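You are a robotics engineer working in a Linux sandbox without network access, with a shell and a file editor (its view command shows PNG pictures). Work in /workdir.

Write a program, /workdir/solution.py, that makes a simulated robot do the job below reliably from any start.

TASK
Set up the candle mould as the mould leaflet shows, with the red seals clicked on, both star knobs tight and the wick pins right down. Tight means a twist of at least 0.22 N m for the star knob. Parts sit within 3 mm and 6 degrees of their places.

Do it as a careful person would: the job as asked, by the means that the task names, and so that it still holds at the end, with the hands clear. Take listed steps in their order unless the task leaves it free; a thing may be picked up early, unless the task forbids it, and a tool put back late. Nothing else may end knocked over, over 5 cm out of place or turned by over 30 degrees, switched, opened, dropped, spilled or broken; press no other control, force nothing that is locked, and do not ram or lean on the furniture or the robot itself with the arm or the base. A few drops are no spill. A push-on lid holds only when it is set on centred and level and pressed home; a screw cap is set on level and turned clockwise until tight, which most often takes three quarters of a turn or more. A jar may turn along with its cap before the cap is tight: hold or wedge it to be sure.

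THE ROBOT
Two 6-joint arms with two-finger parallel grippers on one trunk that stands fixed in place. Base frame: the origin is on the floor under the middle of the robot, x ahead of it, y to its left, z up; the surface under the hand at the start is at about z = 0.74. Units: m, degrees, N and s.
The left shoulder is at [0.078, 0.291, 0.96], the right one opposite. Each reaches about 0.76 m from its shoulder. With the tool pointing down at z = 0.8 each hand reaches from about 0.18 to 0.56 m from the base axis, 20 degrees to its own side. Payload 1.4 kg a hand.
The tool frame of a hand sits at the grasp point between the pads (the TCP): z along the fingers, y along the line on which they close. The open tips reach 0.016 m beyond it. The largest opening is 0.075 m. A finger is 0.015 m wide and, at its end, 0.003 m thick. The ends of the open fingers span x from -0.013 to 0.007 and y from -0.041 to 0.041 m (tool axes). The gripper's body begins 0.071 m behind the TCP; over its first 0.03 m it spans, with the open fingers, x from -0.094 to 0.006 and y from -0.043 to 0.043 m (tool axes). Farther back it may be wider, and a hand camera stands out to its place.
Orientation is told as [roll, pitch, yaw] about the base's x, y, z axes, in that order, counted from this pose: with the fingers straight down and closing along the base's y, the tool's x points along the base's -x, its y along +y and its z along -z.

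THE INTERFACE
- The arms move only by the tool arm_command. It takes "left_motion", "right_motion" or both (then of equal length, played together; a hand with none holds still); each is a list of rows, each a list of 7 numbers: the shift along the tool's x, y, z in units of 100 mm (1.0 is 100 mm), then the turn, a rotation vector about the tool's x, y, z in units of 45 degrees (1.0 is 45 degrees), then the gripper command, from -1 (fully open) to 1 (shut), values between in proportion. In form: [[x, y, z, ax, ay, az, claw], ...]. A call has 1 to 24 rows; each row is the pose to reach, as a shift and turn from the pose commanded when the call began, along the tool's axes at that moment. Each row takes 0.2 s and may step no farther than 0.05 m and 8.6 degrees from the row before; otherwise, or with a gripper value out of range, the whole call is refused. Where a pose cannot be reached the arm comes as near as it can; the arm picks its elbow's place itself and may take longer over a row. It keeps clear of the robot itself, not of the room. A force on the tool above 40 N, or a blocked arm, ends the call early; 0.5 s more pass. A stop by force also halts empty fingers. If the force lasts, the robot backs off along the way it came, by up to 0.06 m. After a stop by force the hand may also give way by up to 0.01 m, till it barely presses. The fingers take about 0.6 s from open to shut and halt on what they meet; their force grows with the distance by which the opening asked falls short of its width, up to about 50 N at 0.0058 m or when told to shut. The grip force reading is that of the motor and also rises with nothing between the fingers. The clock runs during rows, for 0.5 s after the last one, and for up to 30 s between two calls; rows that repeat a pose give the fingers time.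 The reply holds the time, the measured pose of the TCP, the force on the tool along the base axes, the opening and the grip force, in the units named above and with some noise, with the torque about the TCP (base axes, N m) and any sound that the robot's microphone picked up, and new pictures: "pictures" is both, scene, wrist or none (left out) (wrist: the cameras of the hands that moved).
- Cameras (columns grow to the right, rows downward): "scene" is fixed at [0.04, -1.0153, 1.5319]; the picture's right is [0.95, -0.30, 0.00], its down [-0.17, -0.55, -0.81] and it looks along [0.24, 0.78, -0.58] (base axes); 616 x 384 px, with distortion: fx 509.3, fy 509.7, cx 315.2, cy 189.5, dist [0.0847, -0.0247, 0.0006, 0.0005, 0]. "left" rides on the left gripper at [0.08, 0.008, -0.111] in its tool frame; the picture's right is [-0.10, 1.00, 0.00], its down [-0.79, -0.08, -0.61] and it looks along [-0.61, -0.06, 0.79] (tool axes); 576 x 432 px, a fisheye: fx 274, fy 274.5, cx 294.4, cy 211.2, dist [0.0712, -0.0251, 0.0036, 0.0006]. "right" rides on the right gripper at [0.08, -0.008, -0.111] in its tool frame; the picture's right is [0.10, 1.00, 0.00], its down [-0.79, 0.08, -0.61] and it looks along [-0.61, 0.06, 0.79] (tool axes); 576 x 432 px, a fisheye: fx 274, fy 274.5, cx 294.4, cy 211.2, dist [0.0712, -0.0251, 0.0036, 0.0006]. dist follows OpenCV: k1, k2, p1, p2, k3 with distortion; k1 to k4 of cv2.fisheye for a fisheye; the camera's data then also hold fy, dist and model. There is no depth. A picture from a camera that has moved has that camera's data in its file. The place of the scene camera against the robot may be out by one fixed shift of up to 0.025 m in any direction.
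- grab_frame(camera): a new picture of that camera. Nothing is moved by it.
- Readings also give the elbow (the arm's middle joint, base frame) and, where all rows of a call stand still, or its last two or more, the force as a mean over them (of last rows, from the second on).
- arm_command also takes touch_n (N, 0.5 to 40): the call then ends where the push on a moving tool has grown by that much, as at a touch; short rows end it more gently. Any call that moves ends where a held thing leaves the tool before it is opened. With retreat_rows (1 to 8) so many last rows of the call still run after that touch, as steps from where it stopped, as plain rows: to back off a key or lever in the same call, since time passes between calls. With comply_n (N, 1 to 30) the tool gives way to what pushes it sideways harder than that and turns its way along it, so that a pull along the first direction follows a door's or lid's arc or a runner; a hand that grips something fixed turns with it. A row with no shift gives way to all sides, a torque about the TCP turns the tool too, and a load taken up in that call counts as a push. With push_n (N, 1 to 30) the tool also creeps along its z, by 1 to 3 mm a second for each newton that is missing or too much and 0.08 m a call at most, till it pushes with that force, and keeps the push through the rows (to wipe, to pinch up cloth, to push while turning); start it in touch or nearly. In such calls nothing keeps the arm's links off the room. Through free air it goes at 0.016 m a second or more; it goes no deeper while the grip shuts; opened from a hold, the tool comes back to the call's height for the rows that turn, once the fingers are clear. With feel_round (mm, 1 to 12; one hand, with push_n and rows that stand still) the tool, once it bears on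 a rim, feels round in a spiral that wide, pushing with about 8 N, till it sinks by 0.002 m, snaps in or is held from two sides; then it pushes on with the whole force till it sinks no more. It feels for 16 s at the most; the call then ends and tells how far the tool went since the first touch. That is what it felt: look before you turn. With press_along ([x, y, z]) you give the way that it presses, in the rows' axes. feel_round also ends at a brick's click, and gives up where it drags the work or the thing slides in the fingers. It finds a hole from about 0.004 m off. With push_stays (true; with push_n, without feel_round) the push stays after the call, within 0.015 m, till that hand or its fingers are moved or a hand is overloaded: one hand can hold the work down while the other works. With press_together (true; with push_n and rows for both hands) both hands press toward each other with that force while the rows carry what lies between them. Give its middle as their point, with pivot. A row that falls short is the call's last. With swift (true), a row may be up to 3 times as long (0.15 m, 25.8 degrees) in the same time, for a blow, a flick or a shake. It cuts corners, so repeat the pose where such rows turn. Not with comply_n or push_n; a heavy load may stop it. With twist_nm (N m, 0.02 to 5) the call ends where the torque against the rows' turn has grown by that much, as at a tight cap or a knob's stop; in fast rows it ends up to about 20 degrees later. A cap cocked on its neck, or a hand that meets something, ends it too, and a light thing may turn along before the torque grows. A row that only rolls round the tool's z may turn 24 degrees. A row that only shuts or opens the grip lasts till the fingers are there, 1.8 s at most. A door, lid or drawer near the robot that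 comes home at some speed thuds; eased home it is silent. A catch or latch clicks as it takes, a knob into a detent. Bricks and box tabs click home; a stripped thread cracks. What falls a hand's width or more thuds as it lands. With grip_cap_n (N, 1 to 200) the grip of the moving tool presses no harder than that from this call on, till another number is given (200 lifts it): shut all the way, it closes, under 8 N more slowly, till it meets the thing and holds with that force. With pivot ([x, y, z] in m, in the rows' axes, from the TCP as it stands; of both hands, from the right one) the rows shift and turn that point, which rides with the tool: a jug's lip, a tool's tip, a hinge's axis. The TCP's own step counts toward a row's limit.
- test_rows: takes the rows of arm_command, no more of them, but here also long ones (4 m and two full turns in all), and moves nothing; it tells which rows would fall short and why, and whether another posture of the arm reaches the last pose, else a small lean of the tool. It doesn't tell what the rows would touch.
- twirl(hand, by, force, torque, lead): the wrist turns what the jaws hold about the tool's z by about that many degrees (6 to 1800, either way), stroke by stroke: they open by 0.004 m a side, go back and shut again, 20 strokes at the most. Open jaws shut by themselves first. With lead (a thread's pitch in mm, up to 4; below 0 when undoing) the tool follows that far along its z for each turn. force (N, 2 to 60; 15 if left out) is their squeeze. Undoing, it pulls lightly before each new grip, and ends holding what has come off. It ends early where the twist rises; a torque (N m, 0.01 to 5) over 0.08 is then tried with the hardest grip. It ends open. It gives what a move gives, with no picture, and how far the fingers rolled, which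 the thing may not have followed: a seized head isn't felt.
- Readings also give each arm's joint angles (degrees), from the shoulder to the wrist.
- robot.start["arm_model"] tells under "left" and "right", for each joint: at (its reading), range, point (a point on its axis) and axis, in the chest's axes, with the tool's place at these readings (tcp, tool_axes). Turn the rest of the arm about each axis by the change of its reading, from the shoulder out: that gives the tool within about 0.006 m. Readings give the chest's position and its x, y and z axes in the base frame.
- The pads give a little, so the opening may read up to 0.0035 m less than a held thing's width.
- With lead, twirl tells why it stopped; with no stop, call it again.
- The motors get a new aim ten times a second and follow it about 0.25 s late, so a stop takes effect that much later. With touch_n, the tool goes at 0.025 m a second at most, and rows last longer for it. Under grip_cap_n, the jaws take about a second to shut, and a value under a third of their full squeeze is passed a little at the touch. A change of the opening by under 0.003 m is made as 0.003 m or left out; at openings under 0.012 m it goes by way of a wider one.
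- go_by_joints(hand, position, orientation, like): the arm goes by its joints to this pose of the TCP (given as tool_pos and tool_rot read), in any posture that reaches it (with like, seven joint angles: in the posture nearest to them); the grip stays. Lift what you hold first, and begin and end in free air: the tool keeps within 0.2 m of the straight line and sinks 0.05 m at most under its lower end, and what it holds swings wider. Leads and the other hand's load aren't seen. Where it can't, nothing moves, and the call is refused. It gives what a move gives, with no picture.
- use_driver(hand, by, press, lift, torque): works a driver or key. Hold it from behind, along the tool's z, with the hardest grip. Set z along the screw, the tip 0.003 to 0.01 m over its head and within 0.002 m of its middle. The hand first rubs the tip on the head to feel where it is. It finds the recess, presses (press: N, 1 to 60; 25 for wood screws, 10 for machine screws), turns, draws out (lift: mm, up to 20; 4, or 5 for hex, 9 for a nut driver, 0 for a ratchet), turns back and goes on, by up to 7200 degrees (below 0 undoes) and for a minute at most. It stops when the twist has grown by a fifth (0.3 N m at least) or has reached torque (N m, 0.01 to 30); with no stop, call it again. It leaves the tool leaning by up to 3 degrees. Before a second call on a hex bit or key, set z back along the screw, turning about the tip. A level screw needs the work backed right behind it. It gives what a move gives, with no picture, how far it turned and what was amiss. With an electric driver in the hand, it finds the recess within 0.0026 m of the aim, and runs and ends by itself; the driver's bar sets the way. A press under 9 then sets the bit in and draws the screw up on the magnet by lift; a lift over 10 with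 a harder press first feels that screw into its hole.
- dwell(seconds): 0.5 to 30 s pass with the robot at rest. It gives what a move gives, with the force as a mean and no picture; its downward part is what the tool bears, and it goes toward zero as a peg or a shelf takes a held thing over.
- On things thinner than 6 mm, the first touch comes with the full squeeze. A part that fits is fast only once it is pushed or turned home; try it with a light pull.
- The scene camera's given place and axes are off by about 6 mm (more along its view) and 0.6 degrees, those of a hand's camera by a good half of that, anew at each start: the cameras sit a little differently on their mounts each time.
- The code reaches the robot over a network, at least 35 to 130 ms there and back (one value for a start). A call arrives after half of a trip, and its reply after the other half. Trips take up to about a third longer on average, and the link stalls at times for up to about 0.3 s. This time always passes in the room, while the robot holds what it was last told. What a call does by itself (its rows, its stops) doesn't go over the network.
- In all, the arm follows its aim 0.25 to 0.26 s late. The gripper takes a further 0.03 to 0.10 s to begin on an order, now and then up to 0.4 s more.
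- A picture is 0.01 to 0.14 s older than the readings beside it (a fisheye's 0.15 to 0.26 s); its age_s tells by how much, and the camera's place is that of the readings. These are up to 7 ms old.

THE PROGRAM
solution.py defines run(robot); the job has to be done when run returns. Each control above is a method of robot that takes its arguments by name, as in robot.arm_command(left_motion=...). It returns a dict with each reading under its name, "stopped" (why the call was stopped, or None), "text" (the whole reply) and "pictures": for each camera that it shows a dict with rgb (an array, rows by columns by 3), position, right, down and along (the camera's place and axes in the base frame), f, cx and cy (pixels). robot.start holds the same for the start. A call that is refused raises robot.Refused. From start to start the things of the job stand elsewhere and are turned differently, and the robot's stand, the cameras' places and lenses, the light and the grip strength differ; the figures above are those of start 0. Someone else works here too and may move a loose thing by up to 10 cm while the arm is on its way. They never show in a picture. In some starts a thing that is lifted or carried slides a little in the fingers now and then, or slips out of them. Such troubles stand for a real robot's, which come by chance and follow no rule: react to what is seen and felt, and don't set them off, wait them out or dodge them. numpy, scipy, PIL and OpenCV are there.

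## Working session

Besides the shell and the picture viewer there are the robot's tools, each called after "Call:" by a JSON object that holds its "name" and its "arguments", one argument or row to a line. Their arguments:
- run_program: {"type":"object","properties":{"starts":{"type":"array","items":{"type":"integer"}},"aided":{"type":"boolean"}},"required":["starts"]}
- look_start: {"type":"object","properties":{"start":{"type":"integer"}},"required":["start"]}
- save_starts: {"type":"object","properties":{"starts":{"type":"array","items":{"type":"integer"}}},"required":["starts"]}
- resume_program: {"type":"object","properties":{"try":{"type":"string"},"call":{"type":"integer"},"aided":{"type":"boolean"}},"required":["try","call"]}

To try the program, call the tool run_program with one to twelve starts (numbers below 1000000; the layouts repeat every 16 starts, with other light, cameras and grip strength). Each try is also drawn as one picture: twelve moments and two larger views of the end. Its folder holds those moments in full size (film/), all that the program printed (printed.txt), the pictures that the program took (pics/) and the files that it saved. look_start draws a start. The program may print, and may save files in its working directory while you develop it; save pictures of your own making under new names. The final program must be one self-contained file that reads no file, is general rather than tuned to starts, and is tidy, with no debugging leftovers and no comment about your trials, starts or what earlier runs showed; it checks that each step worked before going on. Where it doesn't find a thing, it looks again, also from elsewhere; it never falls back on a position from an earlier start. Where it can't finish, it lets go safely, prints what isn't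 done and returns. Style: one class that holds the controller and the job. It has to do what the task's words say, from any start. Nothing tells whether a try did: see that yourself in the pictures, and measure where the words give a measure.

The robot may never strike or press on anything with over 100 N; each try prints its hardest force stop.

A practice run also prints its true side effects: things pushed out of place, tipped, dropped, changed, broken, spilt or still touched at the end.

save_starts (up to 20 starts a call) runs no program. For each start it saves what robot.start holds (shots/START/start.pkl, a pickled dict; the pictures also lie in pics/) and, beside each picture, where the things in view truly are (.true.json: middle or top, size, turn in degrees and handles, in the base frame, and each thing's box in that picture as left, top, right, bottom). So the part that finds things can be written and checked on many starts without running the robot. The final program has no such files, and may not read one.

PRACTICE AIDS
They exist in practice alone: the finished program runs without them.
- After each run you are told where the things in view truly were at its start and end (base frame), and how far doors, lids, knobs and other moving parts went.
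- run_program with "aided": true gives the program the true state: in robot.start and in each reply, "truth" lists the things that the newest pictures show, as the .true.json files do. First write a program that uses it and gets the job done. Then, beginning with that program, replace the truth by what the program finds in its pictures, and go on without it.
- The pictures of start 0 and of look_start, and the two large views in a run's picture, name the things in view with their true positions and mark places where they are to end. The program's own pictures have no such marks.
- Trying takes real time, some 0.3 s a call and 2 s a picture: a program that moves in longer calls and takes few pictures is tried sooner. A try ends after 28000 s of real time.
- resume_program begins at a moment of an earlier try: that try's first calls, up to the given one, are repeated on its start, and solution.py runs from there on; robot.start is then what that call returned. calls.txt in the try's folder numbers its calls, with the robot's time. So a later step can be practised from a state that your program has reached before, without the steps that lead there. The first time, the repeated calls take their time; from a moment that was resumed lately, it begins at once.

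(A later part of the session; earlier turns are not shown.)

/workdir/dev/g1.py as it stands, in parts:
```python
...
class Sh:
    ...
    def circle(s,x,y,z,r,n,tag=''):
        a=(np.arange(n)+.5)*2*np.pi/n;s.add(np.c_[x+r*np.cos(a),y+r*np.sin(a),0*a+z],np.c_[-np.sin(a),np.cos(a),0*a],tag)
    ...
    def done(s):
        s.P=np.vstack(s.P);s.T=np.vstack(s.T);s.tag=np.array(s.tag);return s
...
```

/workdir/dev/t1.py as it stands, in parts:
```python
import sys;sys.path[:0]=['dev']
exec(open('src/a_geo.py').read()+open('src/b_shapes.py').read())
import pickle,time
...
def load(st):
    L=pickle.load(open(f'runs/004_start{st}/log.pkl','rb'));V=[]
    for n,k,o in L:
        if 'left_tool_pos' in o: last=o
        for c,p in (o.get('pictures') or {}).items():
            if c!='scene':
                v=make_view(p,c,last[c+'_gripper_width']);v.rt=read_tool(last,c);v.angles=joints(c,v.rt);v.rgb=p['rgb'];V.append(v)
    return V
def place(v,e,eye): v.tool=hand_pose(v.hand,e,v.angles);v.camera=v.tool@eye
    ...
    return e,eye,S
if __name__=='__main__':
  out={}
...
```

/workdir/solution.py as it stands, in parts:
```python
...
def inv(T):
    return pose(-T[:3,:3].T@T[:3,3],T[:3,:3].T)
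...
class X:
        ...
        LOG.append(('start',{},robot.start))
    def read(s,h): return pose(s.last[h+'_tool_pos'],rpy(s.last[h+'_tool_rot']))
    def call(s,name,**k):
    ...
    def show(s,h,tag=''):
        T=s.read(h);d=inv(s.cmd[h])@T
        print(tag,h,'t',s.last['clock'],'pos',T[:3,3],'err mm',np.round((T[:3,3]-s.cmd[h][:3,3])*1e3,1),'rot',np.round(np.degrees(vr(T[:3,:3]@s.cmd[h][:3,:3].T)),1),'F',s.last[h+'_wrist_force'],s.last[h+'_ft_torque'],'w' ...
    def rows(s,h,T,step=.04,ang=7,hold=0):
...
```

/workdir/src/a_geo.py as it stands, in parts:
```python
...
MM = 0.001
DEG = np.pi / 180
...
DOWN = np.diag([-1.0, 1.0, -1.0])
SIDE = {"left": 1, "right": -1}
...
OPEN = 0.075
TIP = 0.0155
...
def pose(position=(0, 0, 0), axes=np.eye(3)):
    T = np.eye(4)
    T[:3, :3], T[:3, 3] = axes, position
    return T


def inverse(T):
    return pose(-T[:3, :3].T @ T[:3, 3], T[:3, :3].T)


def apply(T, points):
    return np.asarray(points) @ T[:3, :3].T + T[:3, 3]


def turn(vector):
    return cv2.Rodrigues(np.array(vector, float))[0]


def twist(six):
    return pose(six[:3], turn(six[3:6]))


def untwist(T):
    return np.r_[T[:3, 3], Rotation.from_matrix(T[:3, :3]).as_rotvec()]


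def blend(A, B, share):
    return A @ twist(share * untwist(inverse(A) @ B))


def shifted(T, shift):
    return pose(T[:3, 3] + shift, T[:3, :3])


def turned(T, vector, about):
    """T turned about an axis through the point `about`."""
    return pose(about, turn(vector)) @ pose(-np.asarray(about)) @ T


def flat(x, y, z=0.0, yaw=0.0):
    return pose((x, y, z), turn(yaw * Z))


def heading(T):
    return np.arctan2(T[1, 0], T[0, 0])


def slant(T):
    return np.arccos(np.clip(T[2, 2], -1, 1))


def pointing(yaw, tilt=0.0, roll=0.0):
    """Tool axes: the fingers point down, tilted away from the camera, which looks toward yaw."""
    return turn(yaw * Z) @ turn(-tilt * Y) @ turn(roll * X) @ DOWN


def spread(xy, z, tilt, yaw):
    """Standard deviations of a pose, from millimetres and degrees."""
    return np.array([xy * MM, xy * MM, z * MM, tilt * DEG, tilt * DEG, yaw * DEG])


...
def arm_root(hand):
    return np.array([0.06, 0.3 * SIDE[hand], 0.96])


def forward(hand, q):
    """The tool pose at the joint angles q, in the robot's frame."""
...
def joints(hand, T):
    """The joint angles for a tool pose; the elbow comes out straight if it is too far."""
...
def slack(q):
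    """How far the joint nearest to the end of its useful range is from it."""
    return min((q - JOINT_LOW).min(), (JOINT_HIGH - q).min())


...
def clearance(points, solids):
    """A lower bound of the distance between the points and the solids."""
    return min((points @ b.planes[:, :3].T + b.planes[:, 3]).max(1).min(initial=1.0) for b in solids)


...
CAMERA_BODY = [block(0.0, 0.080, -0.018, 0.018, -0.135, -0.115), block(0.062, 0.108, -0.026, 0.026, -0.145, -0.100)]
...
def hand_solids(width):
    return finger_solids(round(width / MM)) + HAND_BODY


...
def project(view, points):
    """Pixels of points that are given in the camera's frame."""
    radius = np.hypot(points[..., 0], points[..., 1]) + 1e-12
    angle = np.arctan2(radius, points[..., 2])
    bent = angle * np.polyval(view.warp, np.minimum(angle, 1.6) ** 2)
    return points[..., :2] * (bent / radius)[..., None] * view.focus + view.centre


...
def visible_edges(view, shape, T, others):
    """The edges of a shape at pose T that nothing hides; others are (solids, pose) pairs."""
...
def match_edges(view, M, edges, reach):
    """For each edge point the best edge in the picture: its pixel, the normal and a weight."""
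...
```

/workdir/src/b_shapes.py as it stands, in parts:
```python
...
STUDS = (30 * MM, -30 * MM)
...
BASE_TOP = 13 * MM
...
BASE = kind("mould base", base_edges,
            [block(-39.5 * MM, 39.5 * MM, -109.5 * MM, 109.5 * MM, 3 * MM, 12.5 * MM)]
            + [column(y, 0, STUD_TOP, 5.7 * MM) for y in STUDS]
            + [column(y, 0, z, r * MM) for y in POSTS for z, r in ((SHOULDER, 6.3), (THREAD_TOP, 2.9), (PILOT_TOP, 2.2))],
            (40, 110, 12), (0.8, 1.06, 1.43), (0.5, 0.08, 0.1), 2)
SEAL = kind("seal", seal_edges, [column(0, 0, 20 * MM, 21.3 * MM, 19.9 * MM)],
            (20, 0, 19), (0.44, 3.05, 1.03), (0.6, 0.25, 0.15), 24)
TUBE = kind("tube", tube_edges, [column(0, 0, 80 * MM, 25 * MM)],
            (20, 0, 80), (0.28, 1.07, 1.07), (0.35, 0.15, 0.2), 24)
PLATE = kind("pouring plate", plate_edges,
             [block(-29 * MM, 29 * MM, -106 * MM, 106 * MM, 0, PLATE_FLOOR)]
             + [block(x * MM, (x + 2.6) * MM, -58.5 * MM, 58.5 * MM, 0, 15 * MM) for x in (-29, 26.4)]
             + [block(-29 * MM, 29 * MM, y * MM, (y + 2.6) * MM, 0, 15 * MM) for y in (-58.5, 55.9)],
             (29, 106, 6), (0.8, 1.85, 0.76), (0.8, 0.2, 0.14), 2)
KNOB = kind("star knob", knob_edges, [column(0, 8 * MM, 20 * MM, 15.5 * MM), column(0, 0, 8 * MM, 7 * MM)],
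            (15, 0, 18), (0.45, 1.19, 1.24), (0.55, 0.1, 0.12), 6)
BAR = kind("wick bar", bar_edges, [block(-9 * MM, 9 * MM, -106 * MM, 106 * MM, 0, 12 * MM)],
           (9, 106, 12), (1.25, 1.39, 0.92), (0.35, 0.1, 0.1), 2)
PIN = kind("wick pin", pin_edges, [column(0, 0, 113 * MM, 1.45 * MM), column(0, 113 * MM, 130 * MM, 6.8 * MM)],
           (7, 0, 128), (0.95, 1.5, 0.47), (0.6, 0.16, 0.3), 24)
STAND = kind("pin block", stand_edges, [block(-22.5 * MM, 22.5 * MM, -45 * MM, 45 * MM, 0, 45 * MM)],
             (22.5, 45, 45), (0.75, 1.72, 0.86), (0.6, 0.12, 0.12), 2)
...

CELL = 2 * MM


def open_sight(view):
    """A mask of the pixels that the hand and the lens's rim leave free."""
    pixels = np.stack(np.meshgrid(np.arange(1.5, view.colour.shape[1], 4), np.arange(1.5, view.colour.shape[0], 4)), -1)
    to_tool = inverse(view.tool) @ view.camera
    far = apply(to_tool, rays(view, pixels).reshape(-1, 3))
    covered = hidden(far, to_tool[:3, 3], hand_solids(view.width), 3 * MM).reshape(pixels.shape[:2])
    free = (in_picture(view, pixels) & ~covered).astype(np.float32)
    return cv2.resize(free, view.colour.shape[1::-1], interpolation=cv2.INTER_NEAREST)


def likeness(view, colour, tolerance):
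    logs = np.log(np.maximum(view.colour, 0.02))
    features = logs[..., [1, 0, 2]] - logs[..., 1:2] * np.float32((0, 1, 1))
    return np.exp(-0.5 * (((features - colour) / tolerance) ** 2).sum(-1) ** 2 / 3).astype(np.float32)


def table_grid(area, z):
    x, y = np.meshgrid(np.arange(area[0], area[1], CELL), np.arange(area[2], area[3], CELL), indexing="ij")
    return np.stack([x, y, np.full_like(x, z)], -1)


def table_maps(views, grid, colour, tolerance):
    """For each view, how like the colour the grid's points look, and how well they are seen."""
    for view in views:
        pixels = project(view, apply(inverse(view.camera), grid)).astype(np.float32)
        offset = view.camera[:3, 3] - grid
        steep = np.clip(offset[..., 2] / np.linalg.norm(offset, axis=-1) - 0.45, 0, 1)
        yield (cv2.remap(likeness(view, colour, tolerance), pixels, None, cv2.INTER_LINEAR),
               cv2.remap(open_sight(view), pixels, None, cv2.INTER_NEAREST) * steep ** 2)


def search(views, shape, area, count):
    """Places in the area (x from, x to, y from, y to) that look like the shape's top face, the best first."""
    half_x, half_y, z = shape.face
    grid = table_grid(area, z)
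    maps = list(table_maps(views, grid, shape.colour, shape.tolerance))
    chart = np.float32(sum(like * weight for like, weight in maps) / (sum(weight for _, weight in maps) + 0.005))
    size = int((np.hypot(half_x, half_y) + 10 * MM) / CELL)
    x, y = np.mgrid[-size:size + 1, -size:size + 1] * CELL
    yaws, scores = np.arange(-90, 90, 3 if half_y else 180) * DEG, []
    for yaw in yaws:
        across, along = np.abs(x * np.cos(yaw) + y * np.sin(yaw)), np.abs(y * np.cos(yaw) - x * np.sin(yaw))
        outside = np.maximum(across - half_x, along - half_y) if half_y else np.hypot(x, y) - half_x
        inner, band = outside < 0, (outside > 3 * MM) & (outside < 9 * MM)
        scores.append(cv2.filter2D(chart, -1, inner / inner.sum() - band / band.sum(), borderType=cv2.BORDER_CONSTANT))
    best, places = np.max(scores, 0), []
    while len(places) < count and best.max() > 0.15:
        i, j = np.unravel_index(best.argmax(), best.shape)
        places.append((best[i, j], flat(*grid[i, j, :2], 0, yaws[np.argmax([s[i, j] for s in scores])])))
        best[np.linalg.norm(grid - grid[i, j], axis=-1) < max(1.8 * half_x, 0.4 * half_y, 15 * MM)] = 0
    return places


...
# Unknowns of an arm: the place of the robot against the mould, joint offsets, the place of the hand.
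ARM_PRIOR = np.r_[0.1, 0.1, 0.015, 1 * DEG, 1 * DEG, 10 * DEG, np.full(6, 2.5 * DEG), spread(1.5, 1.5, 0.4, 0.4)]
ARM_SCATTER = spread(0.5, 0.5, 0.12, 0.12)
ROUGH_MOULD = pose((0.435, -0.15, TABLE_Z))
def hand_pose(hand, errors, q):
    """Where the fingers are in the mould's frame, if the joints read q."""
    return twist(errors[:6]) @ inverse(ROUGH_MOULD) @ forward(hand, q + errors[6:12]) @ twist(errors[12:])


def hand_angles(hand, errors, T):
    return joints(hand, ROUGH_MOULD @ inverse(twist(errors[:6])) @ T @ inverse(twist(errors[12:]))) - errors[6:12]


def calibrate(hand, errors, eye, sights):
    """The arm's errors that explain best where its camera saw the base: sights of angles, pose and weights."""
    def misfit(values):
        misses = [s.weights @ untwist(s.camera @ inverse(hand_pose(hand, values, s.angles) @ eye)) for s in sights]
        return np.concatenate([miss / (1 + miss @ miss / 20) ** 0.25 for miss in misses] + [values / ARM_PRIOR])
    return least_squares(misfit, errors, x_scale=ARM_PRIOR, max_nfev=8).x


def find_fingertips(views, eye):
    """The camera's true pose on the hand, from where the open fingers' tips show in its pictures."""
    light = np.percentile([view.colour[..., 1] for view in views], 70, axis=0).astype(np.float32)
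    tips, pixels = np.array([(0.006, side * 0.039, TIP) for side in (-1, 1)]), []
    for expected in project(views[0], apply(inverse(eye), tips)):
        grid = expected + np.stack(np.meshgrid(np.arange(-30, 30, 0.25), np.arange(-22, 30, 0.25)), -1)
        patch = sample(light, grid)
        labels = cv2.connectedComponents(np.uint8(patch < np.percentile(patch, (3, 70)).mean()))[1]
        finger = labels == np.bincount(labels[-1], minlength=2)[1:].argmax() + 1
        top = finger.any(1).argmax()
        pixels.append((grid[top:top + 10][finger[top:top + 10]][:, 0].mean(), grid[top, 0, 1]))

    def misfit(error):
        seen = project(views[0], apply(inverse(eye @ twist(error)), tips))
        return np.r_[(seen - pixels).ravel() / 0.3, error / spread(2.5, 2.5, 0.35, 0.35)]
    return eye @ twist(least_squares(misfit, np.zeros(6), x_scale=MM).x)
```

View /workdir/v/a.png

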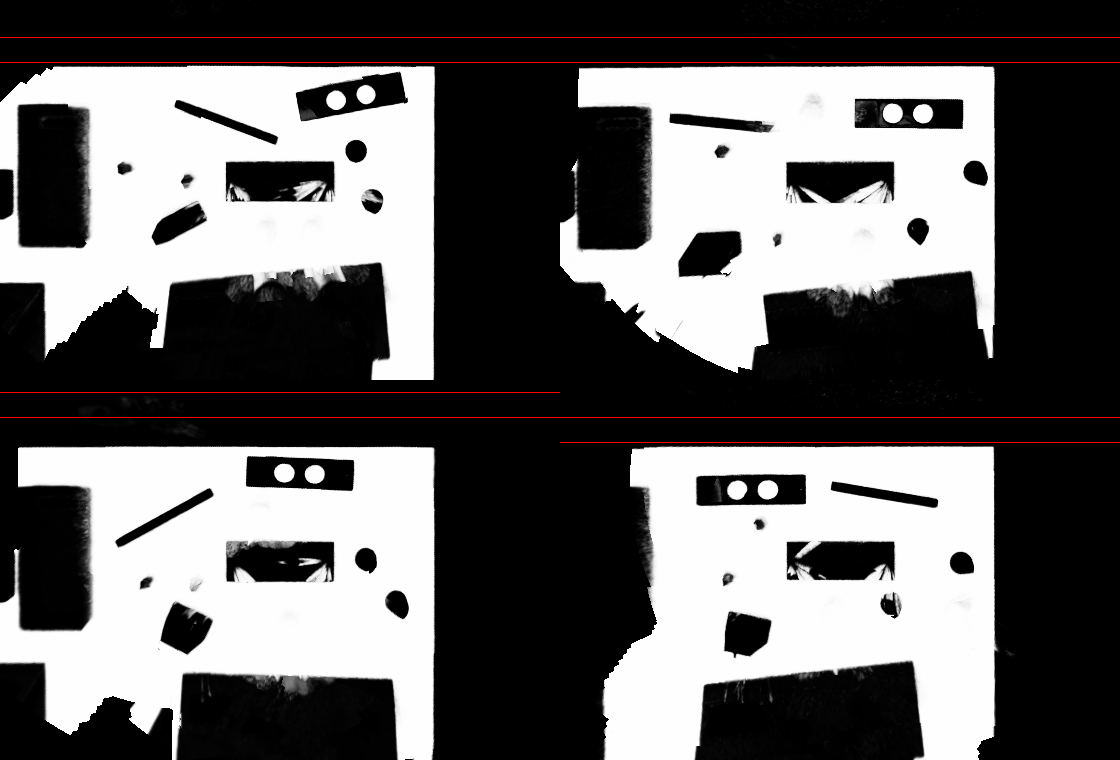

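```bash
cd /workdir; python3 - <<'E'
s=open('src/b_shapes.py').read()
a=s.index('def table_maps');b=s.index('    size = int((np.hypot')
s=s[:a]+'''def chart(views, grid, colour, tolerance):
    """How like the colour the grid's points look, as a mean over the views that see them from above."""
    total, weights = 0.0, 0.005
    for view in views:
        pixels = project(view, apply(inverse(view.camera), grid)).astype(np.float32)
        offset = view.camera[:3, 3] - grid
        steep = np.clip(offset[..., 2] / np.linalg.norm(offset, axis=-1) - 0.4, 0, 1)
        weight = cv2.remap(open_sight(view), pixels, None, cv2.INTER_NEAREST) * steep ** 2
        total = total + weight * cv2.remap(likeness(view, colour, tolerance), pixels, None, cv2.INTER_LINEAR)
        weights = weights + weight
    return np.float32(total / weights)


def find_clutter(views, parts):
    """Points on whatever else stands around the mats; it is taken to rise as steeply as the leaflet."""
    grid = table_grid(WORK_AREA + (-0.1, 0.15, -0.1, 0.1), 0)
    taken = np.uint8(sum(chart(views, grid, np.log(colour), tolerance) for colour, tolerance in MATS) < 0.2)
    for part in parts:
        local = np.abs(apply(inverse(part.pose), grid)[..., :2])
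        taken[(local < np.abs(part.shape.points[:, :2]).max(0) + 10 * MM).all(-1)] = 0
    taken = cv2.morphologyEx(taken, cv2.MORPH_OPEN, cv2.getStructuringElement(cv2.MORPH_ELLIPSE, (25, 25)))
    grid[..., 2] = np.minimum(22 * MM + 1.4 * CELL * cv2.distanceTransform(taken, cv2.DIST_L2, 3), 0.28)
    return grid[::4, ::4][taken[::4, ::4] > 0]


def search(views, shape, area, count):
    """Places in the area (x from, x to, y from, y to) that look like the shape's top face, the best first."""
    half_x, half_y, z = shape.face
    grid = table_grid(area, z)
    like = chart(views, grid, shape.colour, shape.tolerance)
'''+s[b:]
s=s.replace("cv2.filter2D(chart, -1,","cv2.filter2D(like, -1,")
s=s.replace('''CELL = 2 * MM
''','''CELL = 2 * MM
WORK_AREA = np.array([-0.30, 0.26, -0.46, 0.46])
MATS = (((1, 1, 1), (0.9, 0.09, 0.12)), ((0.7, 0.95, 1.55), (0.9, 0.15, 0.2)))
''')
s=s.replace("spread(1.5, 1.5, 0.4, 0.4)]","spread(1, 4, 0.4, 0.4)]")
s=s.replace("(20, 0, 19), (0.44, 3.05, 1.03), (0.6, 0.25, 0.15), 24)","(20, 0, 19), (0.44, 3.05, 1.03), (0.6, 0.25, 0.15), 24, width=42 * MM, low=5 * MM, rise=20 * MM)")
s=s.replace("(0.35, 0.15, 0.2), 24)","(0.35, 0.15, 0.2), 24, width=50 * MM, low=60 * MM, rise=35 * MM)")
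s=s.replace("(0.8, 0.2, 0.14), 2)","(0.8, 0.2, 0.14), 2, width=58 * MM, low=4 * MM, rise=50 * MM)")
s=s.replace("(0.55, 0.1, 0.12), 6)","(0.55, 0.1, 0.12), 6, width=30 * MM, low=6 * MM, rise=40 * MM)")
s=s.replace("(0.35, 0.1, 0.1), 2)","(0.35, 0.1, 0.1), 2, width=18 * MM, low=3.5 * MM, rise=25 * MM)")
s=s.replace("(0.6, 0.16, 0.3), 24)","(0.6, 0.16, 0.3), 24, width=14 * MM, low=116 * MM, rise=50 * MM)")
s=s.replace('''def open_sight(view):
    """A mask of the pixels that the hand and the lens's rim leave free."""
''','''def open_sight(view):
    """A mask of the pixels that the hand and the lens's rim leave free."""
''')
open('src/b_shapes.py','w').write(s)
E
cat > src/c_job.py <<'E'


# ---------------------------------------------------------------- the controller and the job

SAFE_HEIGHT = 0.155
PAD = np.array([-3 * MM, 0, 10 * MM])
# Places to look at, from the base (ahead, toward the arm's own side), and the hand's turn for each.
SURVEY = ((0, 0, 0), (0, -0.03, -70), (0.08, 0.08, -30), (0.02, 0.2, -65), (0.1, 0.27, 0), (-0.04, 0.34, -30),
          (-0.14, 0.22, 10), (-0.14, 0.02, 0), (0, 0.03, 70))


def grasp(shape, tilt):
    """The tool's pose on a part: the pads on its axis, across its width, the tips at the shape's `low`."""
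    axes = pointing(90 * DEG if shape.symmetry == 2 else 0, tilt)
    height = shape.low + (TIP - PAD[2]) * np.cos(tilt) + (0.0055 - PAD[0]) * np.sin(tilt)
    return pose(height * Z - axes @ PAD, axes)


def opening(shape):
    return min(shape.width + 18 * MM, OPEN)


class CandleMould:
    """Drives the two arms and builds the mould. A step that goes wrong raises RuntimeError."""

    def __init__(self, robot):
        self.robot, self.now = robot, robot.start
        self.parts = [Record(shape=BASE, pose=np.eye(4), loose=False)]
        self.clutter = np.zeros((0, 3))
        self.arms = {}
        for hand in SIDE:
            mount = inverse(self.reading(hand)) @ make_view(self.now["pictures"][hand], hand, OPEN).read
            self.arms[hand] = Record(aim=self.reading(hand), width=OPEN, mount=mount, eye=mount, errors=np.zeros(18),
                                     sights=[], local=np.eye(4), load=None, held=None, parked=False)

    # ------------------------------------------------------------ where the hands are

    def reading(self, hand):
        turn_read = Rotation.from_euler("xyz", self.now[hand + "_tool_rot"], degrees=True)
        return pose(self.now[hand + "_tool_pos"], turn_read.as_matrix() @ DOWN)

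    def tool(self, hand, read=None):
        arm = self.arms[hand]
        return arm.local @ hand_pose(hand, arm.errors, joints(hand, self.reading(hand) if read is None else read))

    def angles(self, hand, T):
        arm = self.arms[hand]
        return hand_angles(hand, arm.errors, inverse(arm.local) @ T)

    def shoulder(self, hand):
        return apply(twist(self.arms[hand].errors[:6]) @ inverse(ROUGH_MOULD), arm_root(hand))

    # ------------------------------------------------------------ moving

    def command(self, hand, aims, **options):
        """One call with a row for each of the poses, which are as the robot reads them."""
        arm = self.arms[hand]
        claw = float(np.clip(1 - 2 * arm.width / OPEN, -1, 1))
        steps = [untwist(inverse(arm.aim) @ T) for T in aims]
        rows = [[*(step[:3] / 0.1).tolist(), *(step[3:] / (45 * DEG)).tolist(), claw] for step in steps]
        self.now = self.robot.arm_command(**{hand + "_motion": rows}, **options)
        arm.aim, arm.parked = aims[-1], False
        if self.now["stopped"] or "push_n" in options or "comply_n" in options:
            arm.aim = self.reading(hand)
        return not self.now["stopped"]

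    def move(self, hand, path, step=35 * MM, **options):
        """Follow the poses; False if the robot stopped on the way."""
        aims = [self.arms[hand].aim]
        for T in path:
            start, end = aims[-1], forward(hand, self.angles(hand, T))
            change = untwist(inverse(start) @ end)
            count = int(max(np.linalg.norm(change[:3]) / step, np.linalg.norm(change[3:]) / (8 * DEG))) + 1
            aims += [blend(start, end, (i + 1) / count) for i in range(count)]
        return all(self.command(hand, aims[i:i + 24], **options) for i in range(1, len(aims), 24))

    def go(self, hand, *path, **options):
        if not self.move(hand, path, **options):
            raise RuntimeError(f"the {hand} arm was stopped: {self.now['stopped']}")

    def grip(self, hand, width, **options):
        arm = self.arms[hand]
        arm.width = width
        self.command(hand, [arm.aim] * 2, **options)
        return self.now[hand + "_gripper_width"]

    # ------------------------------------------------------------ planning

    def obstacles(self, without=None):
        carried = [arm.load for arm in self.arms.values()] + [without]
        return np.vstack([self.clutter] + [apply(part.pose, part.shape.points) for part in self.parts
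                                           if not any(part is other for other in carried)])

    def bulk(self, width, shape=None, held=None):
        """The solids of a hand and of what it holds, each with its pose on the tool."""
        return [(hand_solids(width) + CAMERA_BODY, np.eye(4))] + ([(shape.solids, held)] if shape else [])

    def lowest(self, T, bulk):
        return min(apply(T @ place, body.corners)[:, 2].min() for solids, place in bulk for body in solids)

    def room(self, T, bulk, points):
        """The distance from the hand to the points that stand higher than its lowest corner."""
        points = points[(points[:, 2] > self.lowest(T, bulk) - MM) & (np.abs(points - T[:3, 3]).max(1) < 0.22)]
        return min(clearance(apply(inverse(T @ place), points), solids) for solids, place in bulk)

    def leaned(self, hand, T, bulk=None, about=None):
        """T leaned outward as far as the arm needs to reach it, and lifted clear if a bulk is given."""
        about = T[:3, 3] if about is None else about
        axis = np.cross(about - self.shoulder(hand), Z)
        for lean in np.arange(0, 61, 3) * DEG:
            P = turned(T, lean * axis / np.linalg.norm(axis), about)
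            if bulk:
                P = shifted(P, max(0, SAFE_HEIGHT - self.lowest(P, bulk)) * Z)
            if slack(self.angles(hand, P)) > 0:
                return P
        return None

    def ascent(self, hand, T, bulk):
        """The way straight up from T to the height at which the hand travels."""
        climb = SAFE_HEIGHT - self.lowest(T, bulk)
        path = [self.leaned(hand, shifted(T, up * Z)) for up in np.arange(0.03, climb - 0.01, 0.03)]
        return path + [self.leaned(hand, T, bulk)]

    def travel(self, hand, goal):
        """Go up, across and down to the goal, clear of all that is known."""
        arm = self.arms[hand]
        arm.local = np.eye(4)
        bulk = self.bulk(self.now[hand + "_gripper_width"], arm.load and arm.load.shape, arm.held)
        up, down = ([T for T in self.ascent(hand, end, bulk) if T is not None] or [end] for end in (self.tool(hand), goal))
        start, end = self.angles(hand, up[-1]), self.angles(hand, down[-1])
        count = int(np.abs(end - start).max() / (7 * DEG)) + 1
        across, points = [], self.obstacles()
        for share in np.arange(1, count) / count:
            T = hand_pose(hand, arm.errors, start + share * (end - start))
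            choices = (self.leaned(hand, shifted(T, lift * Z), bulk) for lift in np.arange(0, 0.13, 0.02))
            across.append(next((P for P in choices if P is not None and self.room(P, bulk, points) > 15 * MM), T))
        self.go(hand, *up, *across, *down[::-1], goal)

    def make_way(self, hand):
        """Park the other hand at its own side."""
        other = next(name for name in SIDE if name != hand)
        if not self.arms[other].parked:
            self.park(other)

    def park(self, hand):
        outward = SIDE[hand] * 50 * DEG
        rest = pose(arm_root(hand) + turn(outward * Z) @ (0.22, 0, 0.06), pointing(outward, 15 * DEG))
        self.travel(hand, hand_pose(hand, self.arms[hand].errors, joints(hand, rest)))
        self.arms[hand].parked = True

    def effort(self, hand, T, shape, points):
        """How awkward it is to work on a part at the tool pose T and to rise from there; inf if it can't be done."""
        ease = min(slack(self.angles(hand, shifted(T, up * Z))) for up in (0, shape.rise))
        if ease < 0:
            return np.inf
        bulk = self.bulk(opening(shape))
        path = [T, *self.ascent(hand, T, bulk)]
        if any(P is None for P in path):
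            return np.inf
        room = min(self.room(P, bulk, points) for P in path)
        if room < 2.5 * MM:
            return np.inf
        return max(0, 15 - ease / DEG) ** 2 / 10 + max(0, 16 - room / MM) ** 2 / 5 + abs(self.angles(hand, T)[5]) * 2

    def best_turn(self, hand, part, place, held):
        """The effort and the part's pose, of its like turns at the place, that suits the hand best."""
        points = self.obstacles(without=part)
        points = points[np.abs(points - place[:3, 3])[:, :2].max(1) < 0.25]
        poses = [place @ flat(0, 0, 0, 2 * np.pi * i / part.shape.symmetry) for i in range(part.shape.symmetry)]
        return min(((self.effort(hand, P @ inverse(held), part.shape, points), P) for P in poses), key=lambda o: o[0])

    def plan(self, part, goal):
        """The hand, the grasp and the part's turn with which it is best taken to the goal."""
        best = Record(cost=np.inf)
        for tilt in range(0, 36, 5):
            held = inverse(grasp(part.shape, tilt * DEG))
            for hand in SIDE:
                if tilt < best.cost:
                    cost, start = self.best_turn(hand, part, part.pose, held)
                    if tilt + cost < best.cost:
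                        cost += tilt + self.best_turn(hand, part, goal, held)[0]
                        if cost < best.cost:
                            best = Record(cost=cost, hand=hand, held=held, start=start)
        return best

    # ------------------------------------------------------------ looking

    def look(self, hand):
        arm = self.arms[hand]
        self.command(hand, [arm.aim] * 4, pictures="wrist")
        view = make_view(self.now["pictures"][hand], hand, self.now[hand + "_gripper_width"])
        arm.aim = view.read @ inverse(arm.mount)
        view.angles = joints(hand, arm.aim)
        return self.place_view(view)

    def place_view(self, view):
        arm = self.arms[view.hand]
        view.tool = arm.local @ hand_pose(view.hand, arm.errors, view.angles)
        view.camera = view.tool @ arm.eye
        view.held = [(arm.load.shape.solids, view.tool @ arm.held, 1.5 * MM)] if arm.load else []
        return view

    def blockers(self, without):
        carried = [arm.load for arm in self.arms.values()] + [without]
        return [(part.shape.solids, part.pose, 0.7 * MM) for part in self.parts
                if not any(part is other for other in carried)]

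    def learn(self, view, found):
        """Take a sight of the base into the arm's calibration."""
        arm = self.arms[view.hand]
        weights = np.linalg.cholesky(np.linalg.inv(found.covariance + np.diag(ARM_SCATTER ** 2))).T
        arm.sights.append(Record(angles=view.angles, camera=inverse(found.pose) @ view.camera, weights=weights))
        arm.errors = calibrate(view.hand, arm.errors, arm.eye, arm.sights)

    def take_bearing(self, view):
        """Correct the hand's pose, for the work at this spot, by the base as the view shows it."""
        arm = self.arms[view.hand]
        arm.local = np.eye(4)
        found = fit([self.place_view(view)], BASE, np.eye(4), spread(1, 1, 0.25, 0.25), reaches=(6, 4, 3, 2, 1.5),
                    others=self.blockers(self.parts[0]))
        if found.score > 0.5 and found.seen > 60:
            self.learn(view, found)
            arm.local = arm.sights[-1].camera @ inverse(self.place_view(view).camera)
        self.place_view(view)

    def viewpoint(self, hand, target, swing, height=0.21):
        """A tool pose that shows the target; the hand is turned by swing from the arm's own direction."""
        toward = target - self.shoulder(hand)
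        yaw = np.arctan2(toward[1], toward[0]) + swing
        T = pose(target + turn(yaw * Z) @ (-0.02, 0, height), pointing(yaw))
        return self.leaned(hand, T, self.bulk(OPEN), about=target)

    def tour(self, hand):
        """Pictures of the arm's side of the table; those that show the base also calibrate the arm."""
        arm, views = self.arms[hand], []
        self.make_way(hand)
        self.grip(hand, OPEN)
        for x, y, swing in SURVEY:
            T = self.viewpoint(hand, np.array([x, SIDE[hand] * y, 0]), SIDE[hand] * swing * DEG)
            if T is None:
                continue
            self.travel(hand, T)
            views.append(self.look(hand))
            places = search(views[-1:], BASE, (-0.2, 0.2, -0.3, 0.3), 1) if len(arm.sights) < 3 else [(1, np.eye(4))]
            for _, guess in places:
                found = fit(views[-1:], BASE, guess, spread(12, 12, 3, 3), reaches=(14, 10, 7, 5, 3, 2, 1.5))
                if found.score > 0.6 and found.seen > 200:
                    self.learn(views[-1], found)
        if len(arm.sights) < 4:
            raise RuntimeError(f"the {hand} hand does not see the mould base")
        arm.eye = find_fingertips(views, arm.mount)
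        arm.errors = calibrate(hand, arm.errors, arm.eye, arm.sights)
        return [self.place_view(view) for view in views]

    def measure(self, views, shape, guess, sigma, part=None):
        """Fit a shape to the views that are nearest to the guess."""
        views = sorted(views, key=lambda view: np.linalg.norm(view.camera[:3, 3] - guess[:3, 3]))[:6]
        turns = (-20, 0, 20) if shape is KNOB and part is None else (0,)
        fits = [fit(views, shape, guess @ flat(0, 0, 0, a * DEG), sigma, others=self.blockers(part)) for a in turns]
        return max(fits, key=lambda found: found.score)

    def find(self, views, shape, count):
        """Add so many loose parts of a shape to those known, as far as the views show them."""
        if shape is PIN:
            guesses = [part.pose @ flat(0, y * MM, 6 * MM) for part in self.parts if part.shape is STAND for y in (-23.5, 23.5)]
        else:
            guesses = [guess for _, guess in search(views, shape, WORK_AREA, count + 2)]
        fits = [self.measure(views, shape, guess, spread(4, 2, 0.3, 8)) for guess in guesses]
        for found in sorted(fits, key=lambda found: -found.score):
            apart = all(np.linalg.norm((part.pose - found.pose)[:2, 3]) > 25 * MM for part in self.parts)
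            if count and apart and found.score > 0.5 and found.seen > 40:
                self.parts.append(Record(shape=shape, pose=found.pose, loose=True))
                count -= 1

    def survey(self):
        views = self.tour("right") + self.tour("left")
        for shape, count in ((STAND, 1), (TUBE, 2), (SEAL, 2), (PLATE, 1), (KNOB, 2), (BAR, 1), (PIN, 2)):
            self.find(views, shape, count)
        self.clutter = find_clutter(views, self.parts)

    # ------------------------------------------------------------ taking and bringing

    def measure_load(self, view):
        """Measure how the part sits in the fingers."""
        arm = self.arms[view.hand]
        view.held = []
        sigma = np.array([1.5 * MM, 0.6 * MM, 1.5 * MM, 0.7 * DEG, 2 * DEG, 1 * DEG])
        found = fit([view], arm.load.shape, view.tool @ arm.held, sigma, view.tool @ pose(PAD), (10, 7, 5, 3, 2, 1.5))
        if found.score < 0.4:
            raise RuntimeError(f"the {arm.load.shape.name} does not show in the fingers")
        arm.held = inverse(view.tool) @ found.pose
        self.place_view(view)

    def take(self, part, goal):
        """Pick the part up with the hand that can bring it to the goal."""
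        shape, plan = part.shape, self.plan(part, goal)
        if plan.cost == np.inf:
            raise RuntimeError(f"no hand can bring the {shape.name} to its place")
        hand, arm, part.pose = plan.hand, self.arms[plan.hand], plan.start
        self.make_way(hand)
        self.grip(hand, opening(shape))
        above = (shape.points[:, 2].max() - shape.low + 15 * MM) * Z
        views = []
        for T in (self.ascent(hand, part.pose @ inverse(plan.held), self.bulk(arm.width))[-1], None):
            self.travel(hand, T if T is not None else shifted(part.pose @ inverse(plan.held), above))
            views.append(self.look(hand))
            found = self.measure(views, shape, part.pose, spread(3, 1.5, 0.3, 4), part)
            if found.score < 0.4:
                raise RuntimeError(f"the {shape.name} is not where it was")
            part.pose = found.pose
        T = flat(*part.pose[:3, 3], heading(part.pose)) @ inverse(plan.held)
        self.go(hand, shifted(T, above), T, step=8 * MM, touch_n=10)
        self.look(hand)
        width = self.grip(hand, 0)
        if abs(width + 1.5 * MM - shape.width) > 5 * MM:
            raise RuntimeError(f"the fingers missed the {shape.name}")
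        arm.load, arm.held = part, plan.held
        self.go(hand, shifted(T, shape.rise * Z), step=10 * MM)
        self.measure_load(self.look(hand))
        return hand

    def bring(self, hand, goal, gap):
        """Hold the part over its goal by the gap, lined up; gives the tool's pose for the goal."""
        arm = self.arms[hand]
        goal = self.best_turn(hand, arm.load, goal, arm.held)[1]
        self.travel(hand, shifted(goal @ inverse(arm.held), gap * Z))
        for _ in range(4):
            view = self.look(hand)
            self.measure_load(view)
            self.take_bearing(view)
            miss = untwist(inverse(goal) @ view.tool @ arm.held)
            if np.linalg.norm(miss[:2]) < 0.4 * MM and np.abs(miss[3:]).max() < 0.4 * DEG:
                break
            self.go(hand, shifted(goal @ inverse(arm.held), gap * Z))
        return goal @ inverse(arm.held)

    def release(self, hand):
        arm = self.arms[hand]
        part, arm.aim = arm.load, self.reading(hand)
        part.pose, arm.load = self.tool(hand) @ arm.held, None
        self.grip(hand, opening(part.shape))
        self.go(hand, shifted(self.tool(hand), 25 * MM * Z), step=10 * MM)
        return part

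    # ------------------------------------------------------------ the steps

    def next_part(self, shape):
        return next(part for part in self.parts if part.shape is shape and part.loose)

    def fit_seal(self, y):
        goal = flat(0, y, BASE_TOP)
        hand = self.take(self.next_part(SEAL), goal)
        T = self.bring(hand, goal, 14 * MM)
        self.move(hand, [shifted(T, -3 * MM * Z)], step=2 * MM, touch_n=5)
        self.look(hand)
        self.command(hand, [self.arms[hand].aim] * 12, push_n=25, press_along=(T[:3, :3].T @ -Z).tolist(), pictures="wrist")
        part = self.release(hand)
        part.loose = False
        self.look(hand)

    def fit_tube(self, y):
        goal = flat(0, y, BASE_TOP)
        hand = self.take(self.next_part(TUBE), goal)
        T = self.bring(hand, goal, 28 * MM)
        self.move(hand, [shifted(T, -3 * MM * Z)], step=2 * MM, touch_n=8)
        self.look(hand)
        part = self.release(hand)
        part.loose = False
        self.look(hand)

    def run(self):
        self.survey()
        for y in STUDS:
            self.fit_seal(y)
        for y in STUDS:
            self.fit_tube(y)
        for hand in SIDE:
            self.park(hand)


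def run(robot):
    CandleMould(robot).run()
E
cat > dev/harness.py <<'E'


# ================= dev harness (never part of the final file)
import pickle as _pk, os as _os, traceback as _tb, time as _time
REPLAY = None
_LOG, _TXT, _FITS, _JOB = [], [], [], []
def _say(*a): _TXT.append(' '.join(str(x) for x in a))
def _f(a, k=1, n=1): return '[' + ' '.join(f'{x*k:.{n}f}' for x in np.ravel(a)) + ']'
def _six(T): u = untwist(T); return _f(u[:3], 1e3) + _f(u[3:], 1 / DEG)
def _load(folder):
    L = _pk.load(open(folder + '/log.pkl', 'rb'))
    for n, k, o in L:
        for c, p in (o.get('pictures') or {}).items():
            if 'png' in p: p['rgb'] = cv2.imdecode(p['png'], 1)
    return L
class _Done(BaseException): pass
class _Robot:
    def __init__(s, robot, old=()):
        s.r, s.old = robot, list(old); s.Refused = getattr(robot, 'Refused', Exception)
        s.start = s.old[0][2] if s.old else robot.start; s.keep('start', {}, s.start)
    def keep(s, name, k, o):
        o2 = dict(o); o2['pictures'] = {}
        for c, p in (o.get('pictures') or {}).items():
            p['n'] = len(_LOG); q = {a: b for a, b in p.items() if a != 'rgb'}
            if s.r is not None and 'png' not in q: q['png'] = cv2.imencode('.png', p['rgb'], [cv2.IMWRITE_PNG_COMPRESSION, 1])[1]
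            o2['pictures'][c] = q
        _LOG.append((name, k, o2))
    def __getattr__(s, name):
        def call(**k):
            i = len(_LOG)
            if i < len(s.old):
                o = s.old[i][2]
                if s.old[i][0] != name: _say('DIVERGED', i, name, s.old[i][0]); raise _Done()
            elif s.r is None: raise _Done()
            else: o = getattr(s.r, name)(**k)
            s.keep(name, k, o)
            h = k.get('hand') or ('left' if 'left_motion' in k else 'right')
            if h + '_tool_pos' in o and _JOB:
                j = _JOB[0]; keep = j.now; j.now = o; T = j.tool(h); a = j.arms[h]; j.now = keep
                extra = [l for l in o['text'].split('\n') if l and not l.startswith(('left_', 'right_', 'chest', 'clock'))]
                opts = {a: (np.round(b, 2).tolist() if not isinstance(b, str) else b) for a, b in k.items() if 'motion' not in a and a not in ('hand', 'pictures')}
                ry = Rotation.from_matrix(T[:3, :3] @ DOWN).as_euler('ZYX')
                _say(f"#{i} {o['clock']:.0f}s {h[0]} {name[:5]}{len(k.get(h + '_motion', []))}{'P' if o.get('pictures') else ''}", opts or '', _f(T[:3, 3], 1e3), _f(ry, 1 / DEG, 0),
                     ('load' + _six(T @ a.held)) if a.load else '', 'F', _f(o[h + '_wrist_force'], 1, 0), _f(o[h + '_ft_torque'], 1, 2), f"w{o[h + '_gripper_width'] * 1e3:.1f} {o[h + '_finger_force']:.0f}N", o['stopped'] or '', ' | '.join(extra)[:300])
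            return o
        return call
_mv, _fit, _run = make_view, fit, run
def make_view(picture, hand, width):
    v = _mv(picture, hand, width); v.n = picture.get('n'); v.rgb = picture['rgb']; return v
def fit(views, shape, guess, sigma, about=None, reaches=(5, 3, 2, 1.5), others=(), start=None):
    r = _fit(views, shape, guess, sigma, about, reaches, others, start)
    _FITS.append(Record(views=[Record(**vars(v)) for v in views], shape=shape, r=r, others=others, guess=guess)) if _KEEP else None
    d = r.pose[:3, 3] - guess[:3, 3]
    _say(f'   fit{len(_FITS) - 1 if _KEEP else ""} {shape.name} v{[v.n for v in views]} s{r.score:.2f}/{r.seen} b{r.blur:.1f}', _six(r.pose), 'd', _f(d, 1e3), _f(untwist(r.pose @ inverse(guess))[3:], 1 / DEG))
    return r
_KEEP = False
def _wrap(name):
    f = getattr(CandleMould, name)
    def g(s, *a, **k):
        if name == '__init__': _JOB[:] = []
        else: _say('>>', name, *[x.shape.name if hasattr(x, 'loose') else x.name if hasattr(x, 'name') else x for x in a if not isinstance(x, (np.ndarray, list))])
        try: r = f(s, *a, **k)
        except RuntimeError as e: _say('!!', name, e); raise
        if name == '__init__': _JOB.append(s)
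        if name == 'plan' and r.cost < np.inf: _say('   plan', r.hand, f'cost {r.cost:.0f}', 'tilt', round(slant(r.held @ pose(axes=np.eye(3))) / DEG))
        if name == 'survey':
            for p in s.parts: _say('   part', p.shape.name, _six(p.pose))
            for h, a in s.arms.items(): _say('   arm', h, len(a.sights), _f(a.errors[6:12], 1 / DEG), _f(a.errors[12:15], 1e3), _six(a.eye @ inverse(a.mount)))
        return r
    setattr(CandleMould, name, g)
for _n in list(vars(CandleMould)):
    if _n in ('__init__', 'survey', 'plan', 'take', 'bring', 'release') or _n.startswith(('fit_', 'tighten', 'recover', 'relay', 'check')): _wrap(_n)
def run(robot):
    t = _time.process_time()
    try: _run(_Robot(robot, _load('/workdir/runs/' + REPLAY[0])[:REPLAY[1] + 1] if REPLAY else ()))
    except _Done: pass
    except Exception: print(_tb.format_exc()[-900:]); _say(_tb.format_exc())
    finally:
        _say('cpu', _time.process_time() - t)
        _pk.dump(_LOG, open('log.pkl', 'wb')); open('log.txt', 'w').write('\n'.join(_TXT) + '\n')
E
cat > build.sh <<'E'
#!/bin/bash
# build.sh            -> solution.py with harness;  build.sh RUN CALL -> with replay;  build.sh final -> clean
cd /workdir
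cat src/a_geo.py src/b_shapes.py src/c_job.py > solution.py
[ "$1" = final ] && exit 0
cat dev/harness.py >> solution.py
[ -n "$1" ] && echo "REPLAY = ('$1', $2)" >> solution.py
[ -f dev/extra.py ] && cat dev/extra.py >> solution.py
python3 -c "import ast;ast.parse(open('solution.py').read())"
E
cat > dev/rp.py <<'E'
# offline replay: from rp import *; replay('005_start0'); show(fit numbers)
import sys
exec(''.join(open('/workdir/'+f).read() for f in('src/a_geo.py','src/b_shapes.py','src/c_job.py','dev/harness.py')))
np.set_printoptions(precision=2,suppress=True,linewidth=200)
def replay(folder,upto=None):
    global _KEEP
    _KEEP=True;_LOG.clear();_TXT.clear();_FITS.clear()
    L=_load('/workdir/runs/'+folder)
    try: _run(_Robot(None,L[:upto+1] if upto else L))
    except _Done: pass
    except RuntimeError as e: print('RuntimeError',e)
    open('/workdir/v/replay.txt','w').write('\n'.join(_TXT)+'\n');return _JOB[0]
def overlay(F,i=0,size=520,pad=25):
    v=F.views[i];e=visible_edges(v,F.shape,F.r.pose,F.others);u=project(v,apply(inverse(v.camera)@F.r.pose,e[:,:3] if len(e) else F.shape.points))
    c=(u.min(0)+u.max(0))/2;h=(u.max(0)-u.min(0)).max()/2+pad;s=size/(2*h)
    im=cv2.warpAffine(v.rgb[...,::-1],np.array([[s,0,size/2-s*c[0]],[0,s,size/2-s*c[1]]]),(size,size),flags=cv2.INTER_CUBIC)
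    if len(e):
        q,n,w=match_edges(v,inverse(v.camera)@F.r.pose,e,1.5);good=(abs(((u-q)*n).sum(1))<.9)&(w>.5)
        for p,g in zip(u,good): cv2.circle(im,tuple(np.round((p-c)*s+size/2).astype(int)),1,(255,255,0) if g else (255,0,255),-1)
    cv2.putText(im,f'{v.n} {F.shape.name} {F.r.score:.2f}',(4,16),0,.55,(0,255,255),1);return im
def show(nums,cols=3,size=520,out='/workdir/v/a.png'):
    t=[overlay(_FITS[n],0,size) if np.isscalar(n) else overlay(_FITS[n[0]],n[1],size) for n in nums]
    while len(t)%cols: t.append(0*t[0])
    cv2.imwrite(out,np.vstack([np.hstack(t[i:i+cols]) for i in range(0,len(t),cols)]))
def fits(): return _FITS
if __name__=='__main__':
    replay(sys.argv[1],int(sys.argv[2]) if len(sys.argv)>2 else None)
    if len(sys.argv)>3: show(eval(sys.argv[3]))
E
chmod +x build.sh; ./build.sh
```

```text
(no output)
```

Call:
{"name": "run_program", "arguments": {
  "starts": [0],
  "aided": true
}}

```text
start 0: the program ran to its end; ended at 125 s after 49 calls; force stops 0; side effects: cm seal is still touched; picture: runs/005_start0/film.png
truly, at the start (base frame, m): mould tube middle [0.54, -0.013, 0.78], turned -60.0 degrees; wick pin middle [0.506, -0.248, 0.811], turned -63.0 degrees; mould tube middle [0.541, -0.106, 0.78], turned -84.0 degrees; wick pin middle [0.525, -0.29, 0.811], turned -63.0 degrees; pouring plate middle [0.27, 0.066, 0.747], turned -79.0 degrees; wick bar middle [0.319, -0.181, 0.746], turned -111.0 degrees; mould seal middle [0.475, 0.108, 0.75], turned 161.0 degrees; star knob middle [0.431, -0.255, 0.75], turned -90.0 degrees; mould seal middle [0.377, 0.076, 0.75], turned 3.0 degrees; star knob middle [0.407, -0.376, 0.75], turned -54.0 degrees; mould base middle [0.435, -0.075, 0.806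], turned -90.0 degrees; pin block middle [0.515, -0.269, 0.762], turned -63.0 degrees; mould leaflet middle [0.711, -0.075, 0.873], turned -84.0 degrees; brass link middle [0.513, 0.463, 0.76], turned -90.0 degrees
truly, at the end (base frame, m): mould tube middle [0.54, -0.013, 0.78], turned -60.0 degrees; wick pin middle [0.506, -0.248, 0.811], turned -63.0 degrees; mould tube middle [0.541, -0.106, 0.78], turned -84.0 degrees; wick pin middle [0.525, -0.29, 0.811], turned -63.0 degrees; pouring plate middle [0.27, 0.066, 0.747], turned -79.0 degrees; wick bar middle [0.319, -0.181, 0.746], turned -111.0 degrees; mould seal middle [0.475, 0.108, 0.75], turned 161.0 degrees; star knob middle [0.431, -0.255, 0.75], turned -90.0 degrees; mould seal middle [0.377, 0.076, 0.75], turned 2.0 degrees; star knob middle [0.407, -0.376, 0.75], turned -54.0 degrees; mould base middle [0.435, -0.075, 0.806], turned -90.0 degrees; wing nut middle [0.46, -0.626, 0.885], turned -90.0 degrees; scrap tray middle [0.42, -0.51, 0.752], turned -90.0 degrees; mould leaflet middle [0.711, -0.075, 0.873], turned -84.0 degrees; pin block middle [0.515, -0.269, 0.762], turned -63.0 degrees; reed cap middle [0.46, -0.755, 0.863], turned -90.0 degrees
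Traceback (most recent call last):
  File "solution.py", line 1047, in run
    try: _run(_Robot(robot, _load('/workdir/runs/' + REPLAY[0])[:REPLAY[1] + 1] if REPLAY else ()))
         ~~~~^^^^^^^^^^^^^^^^^^^^^^^^^^^^^^^^^^^^^^^^^^^^^^^^^^^^^^^^^^^^^^^^^^^^^^^^^^^^^^^^^^^^^^
  File "solution.py", line 972, in run
    CandleMould(robot).run()
    ~~~~~~~~~~~~~~~~~~~~~~^^
  File "solution.py", line 964, in run
    self.fit_seal(y)
    ~~~~~~~~~~~~~^^^
  File "solution.py", line 1034, in g
    try: r = f(s, *a, **k)
             ~^^^^^^^^^^^^
  File "solution.py", line 942, in fit_seal
    hand = self.take(self.next_part(SEAL), goal)
  File "solution.py", line 1034, in g
    try: r = f(s, *a, **k)
             ~^^^^^^^^^^^^
  File "solution.py", line 906, in take
    raise RuntimeError(f"the fingers missed the {shape.name}")
RuntimeError: the fingers missed the seal
```

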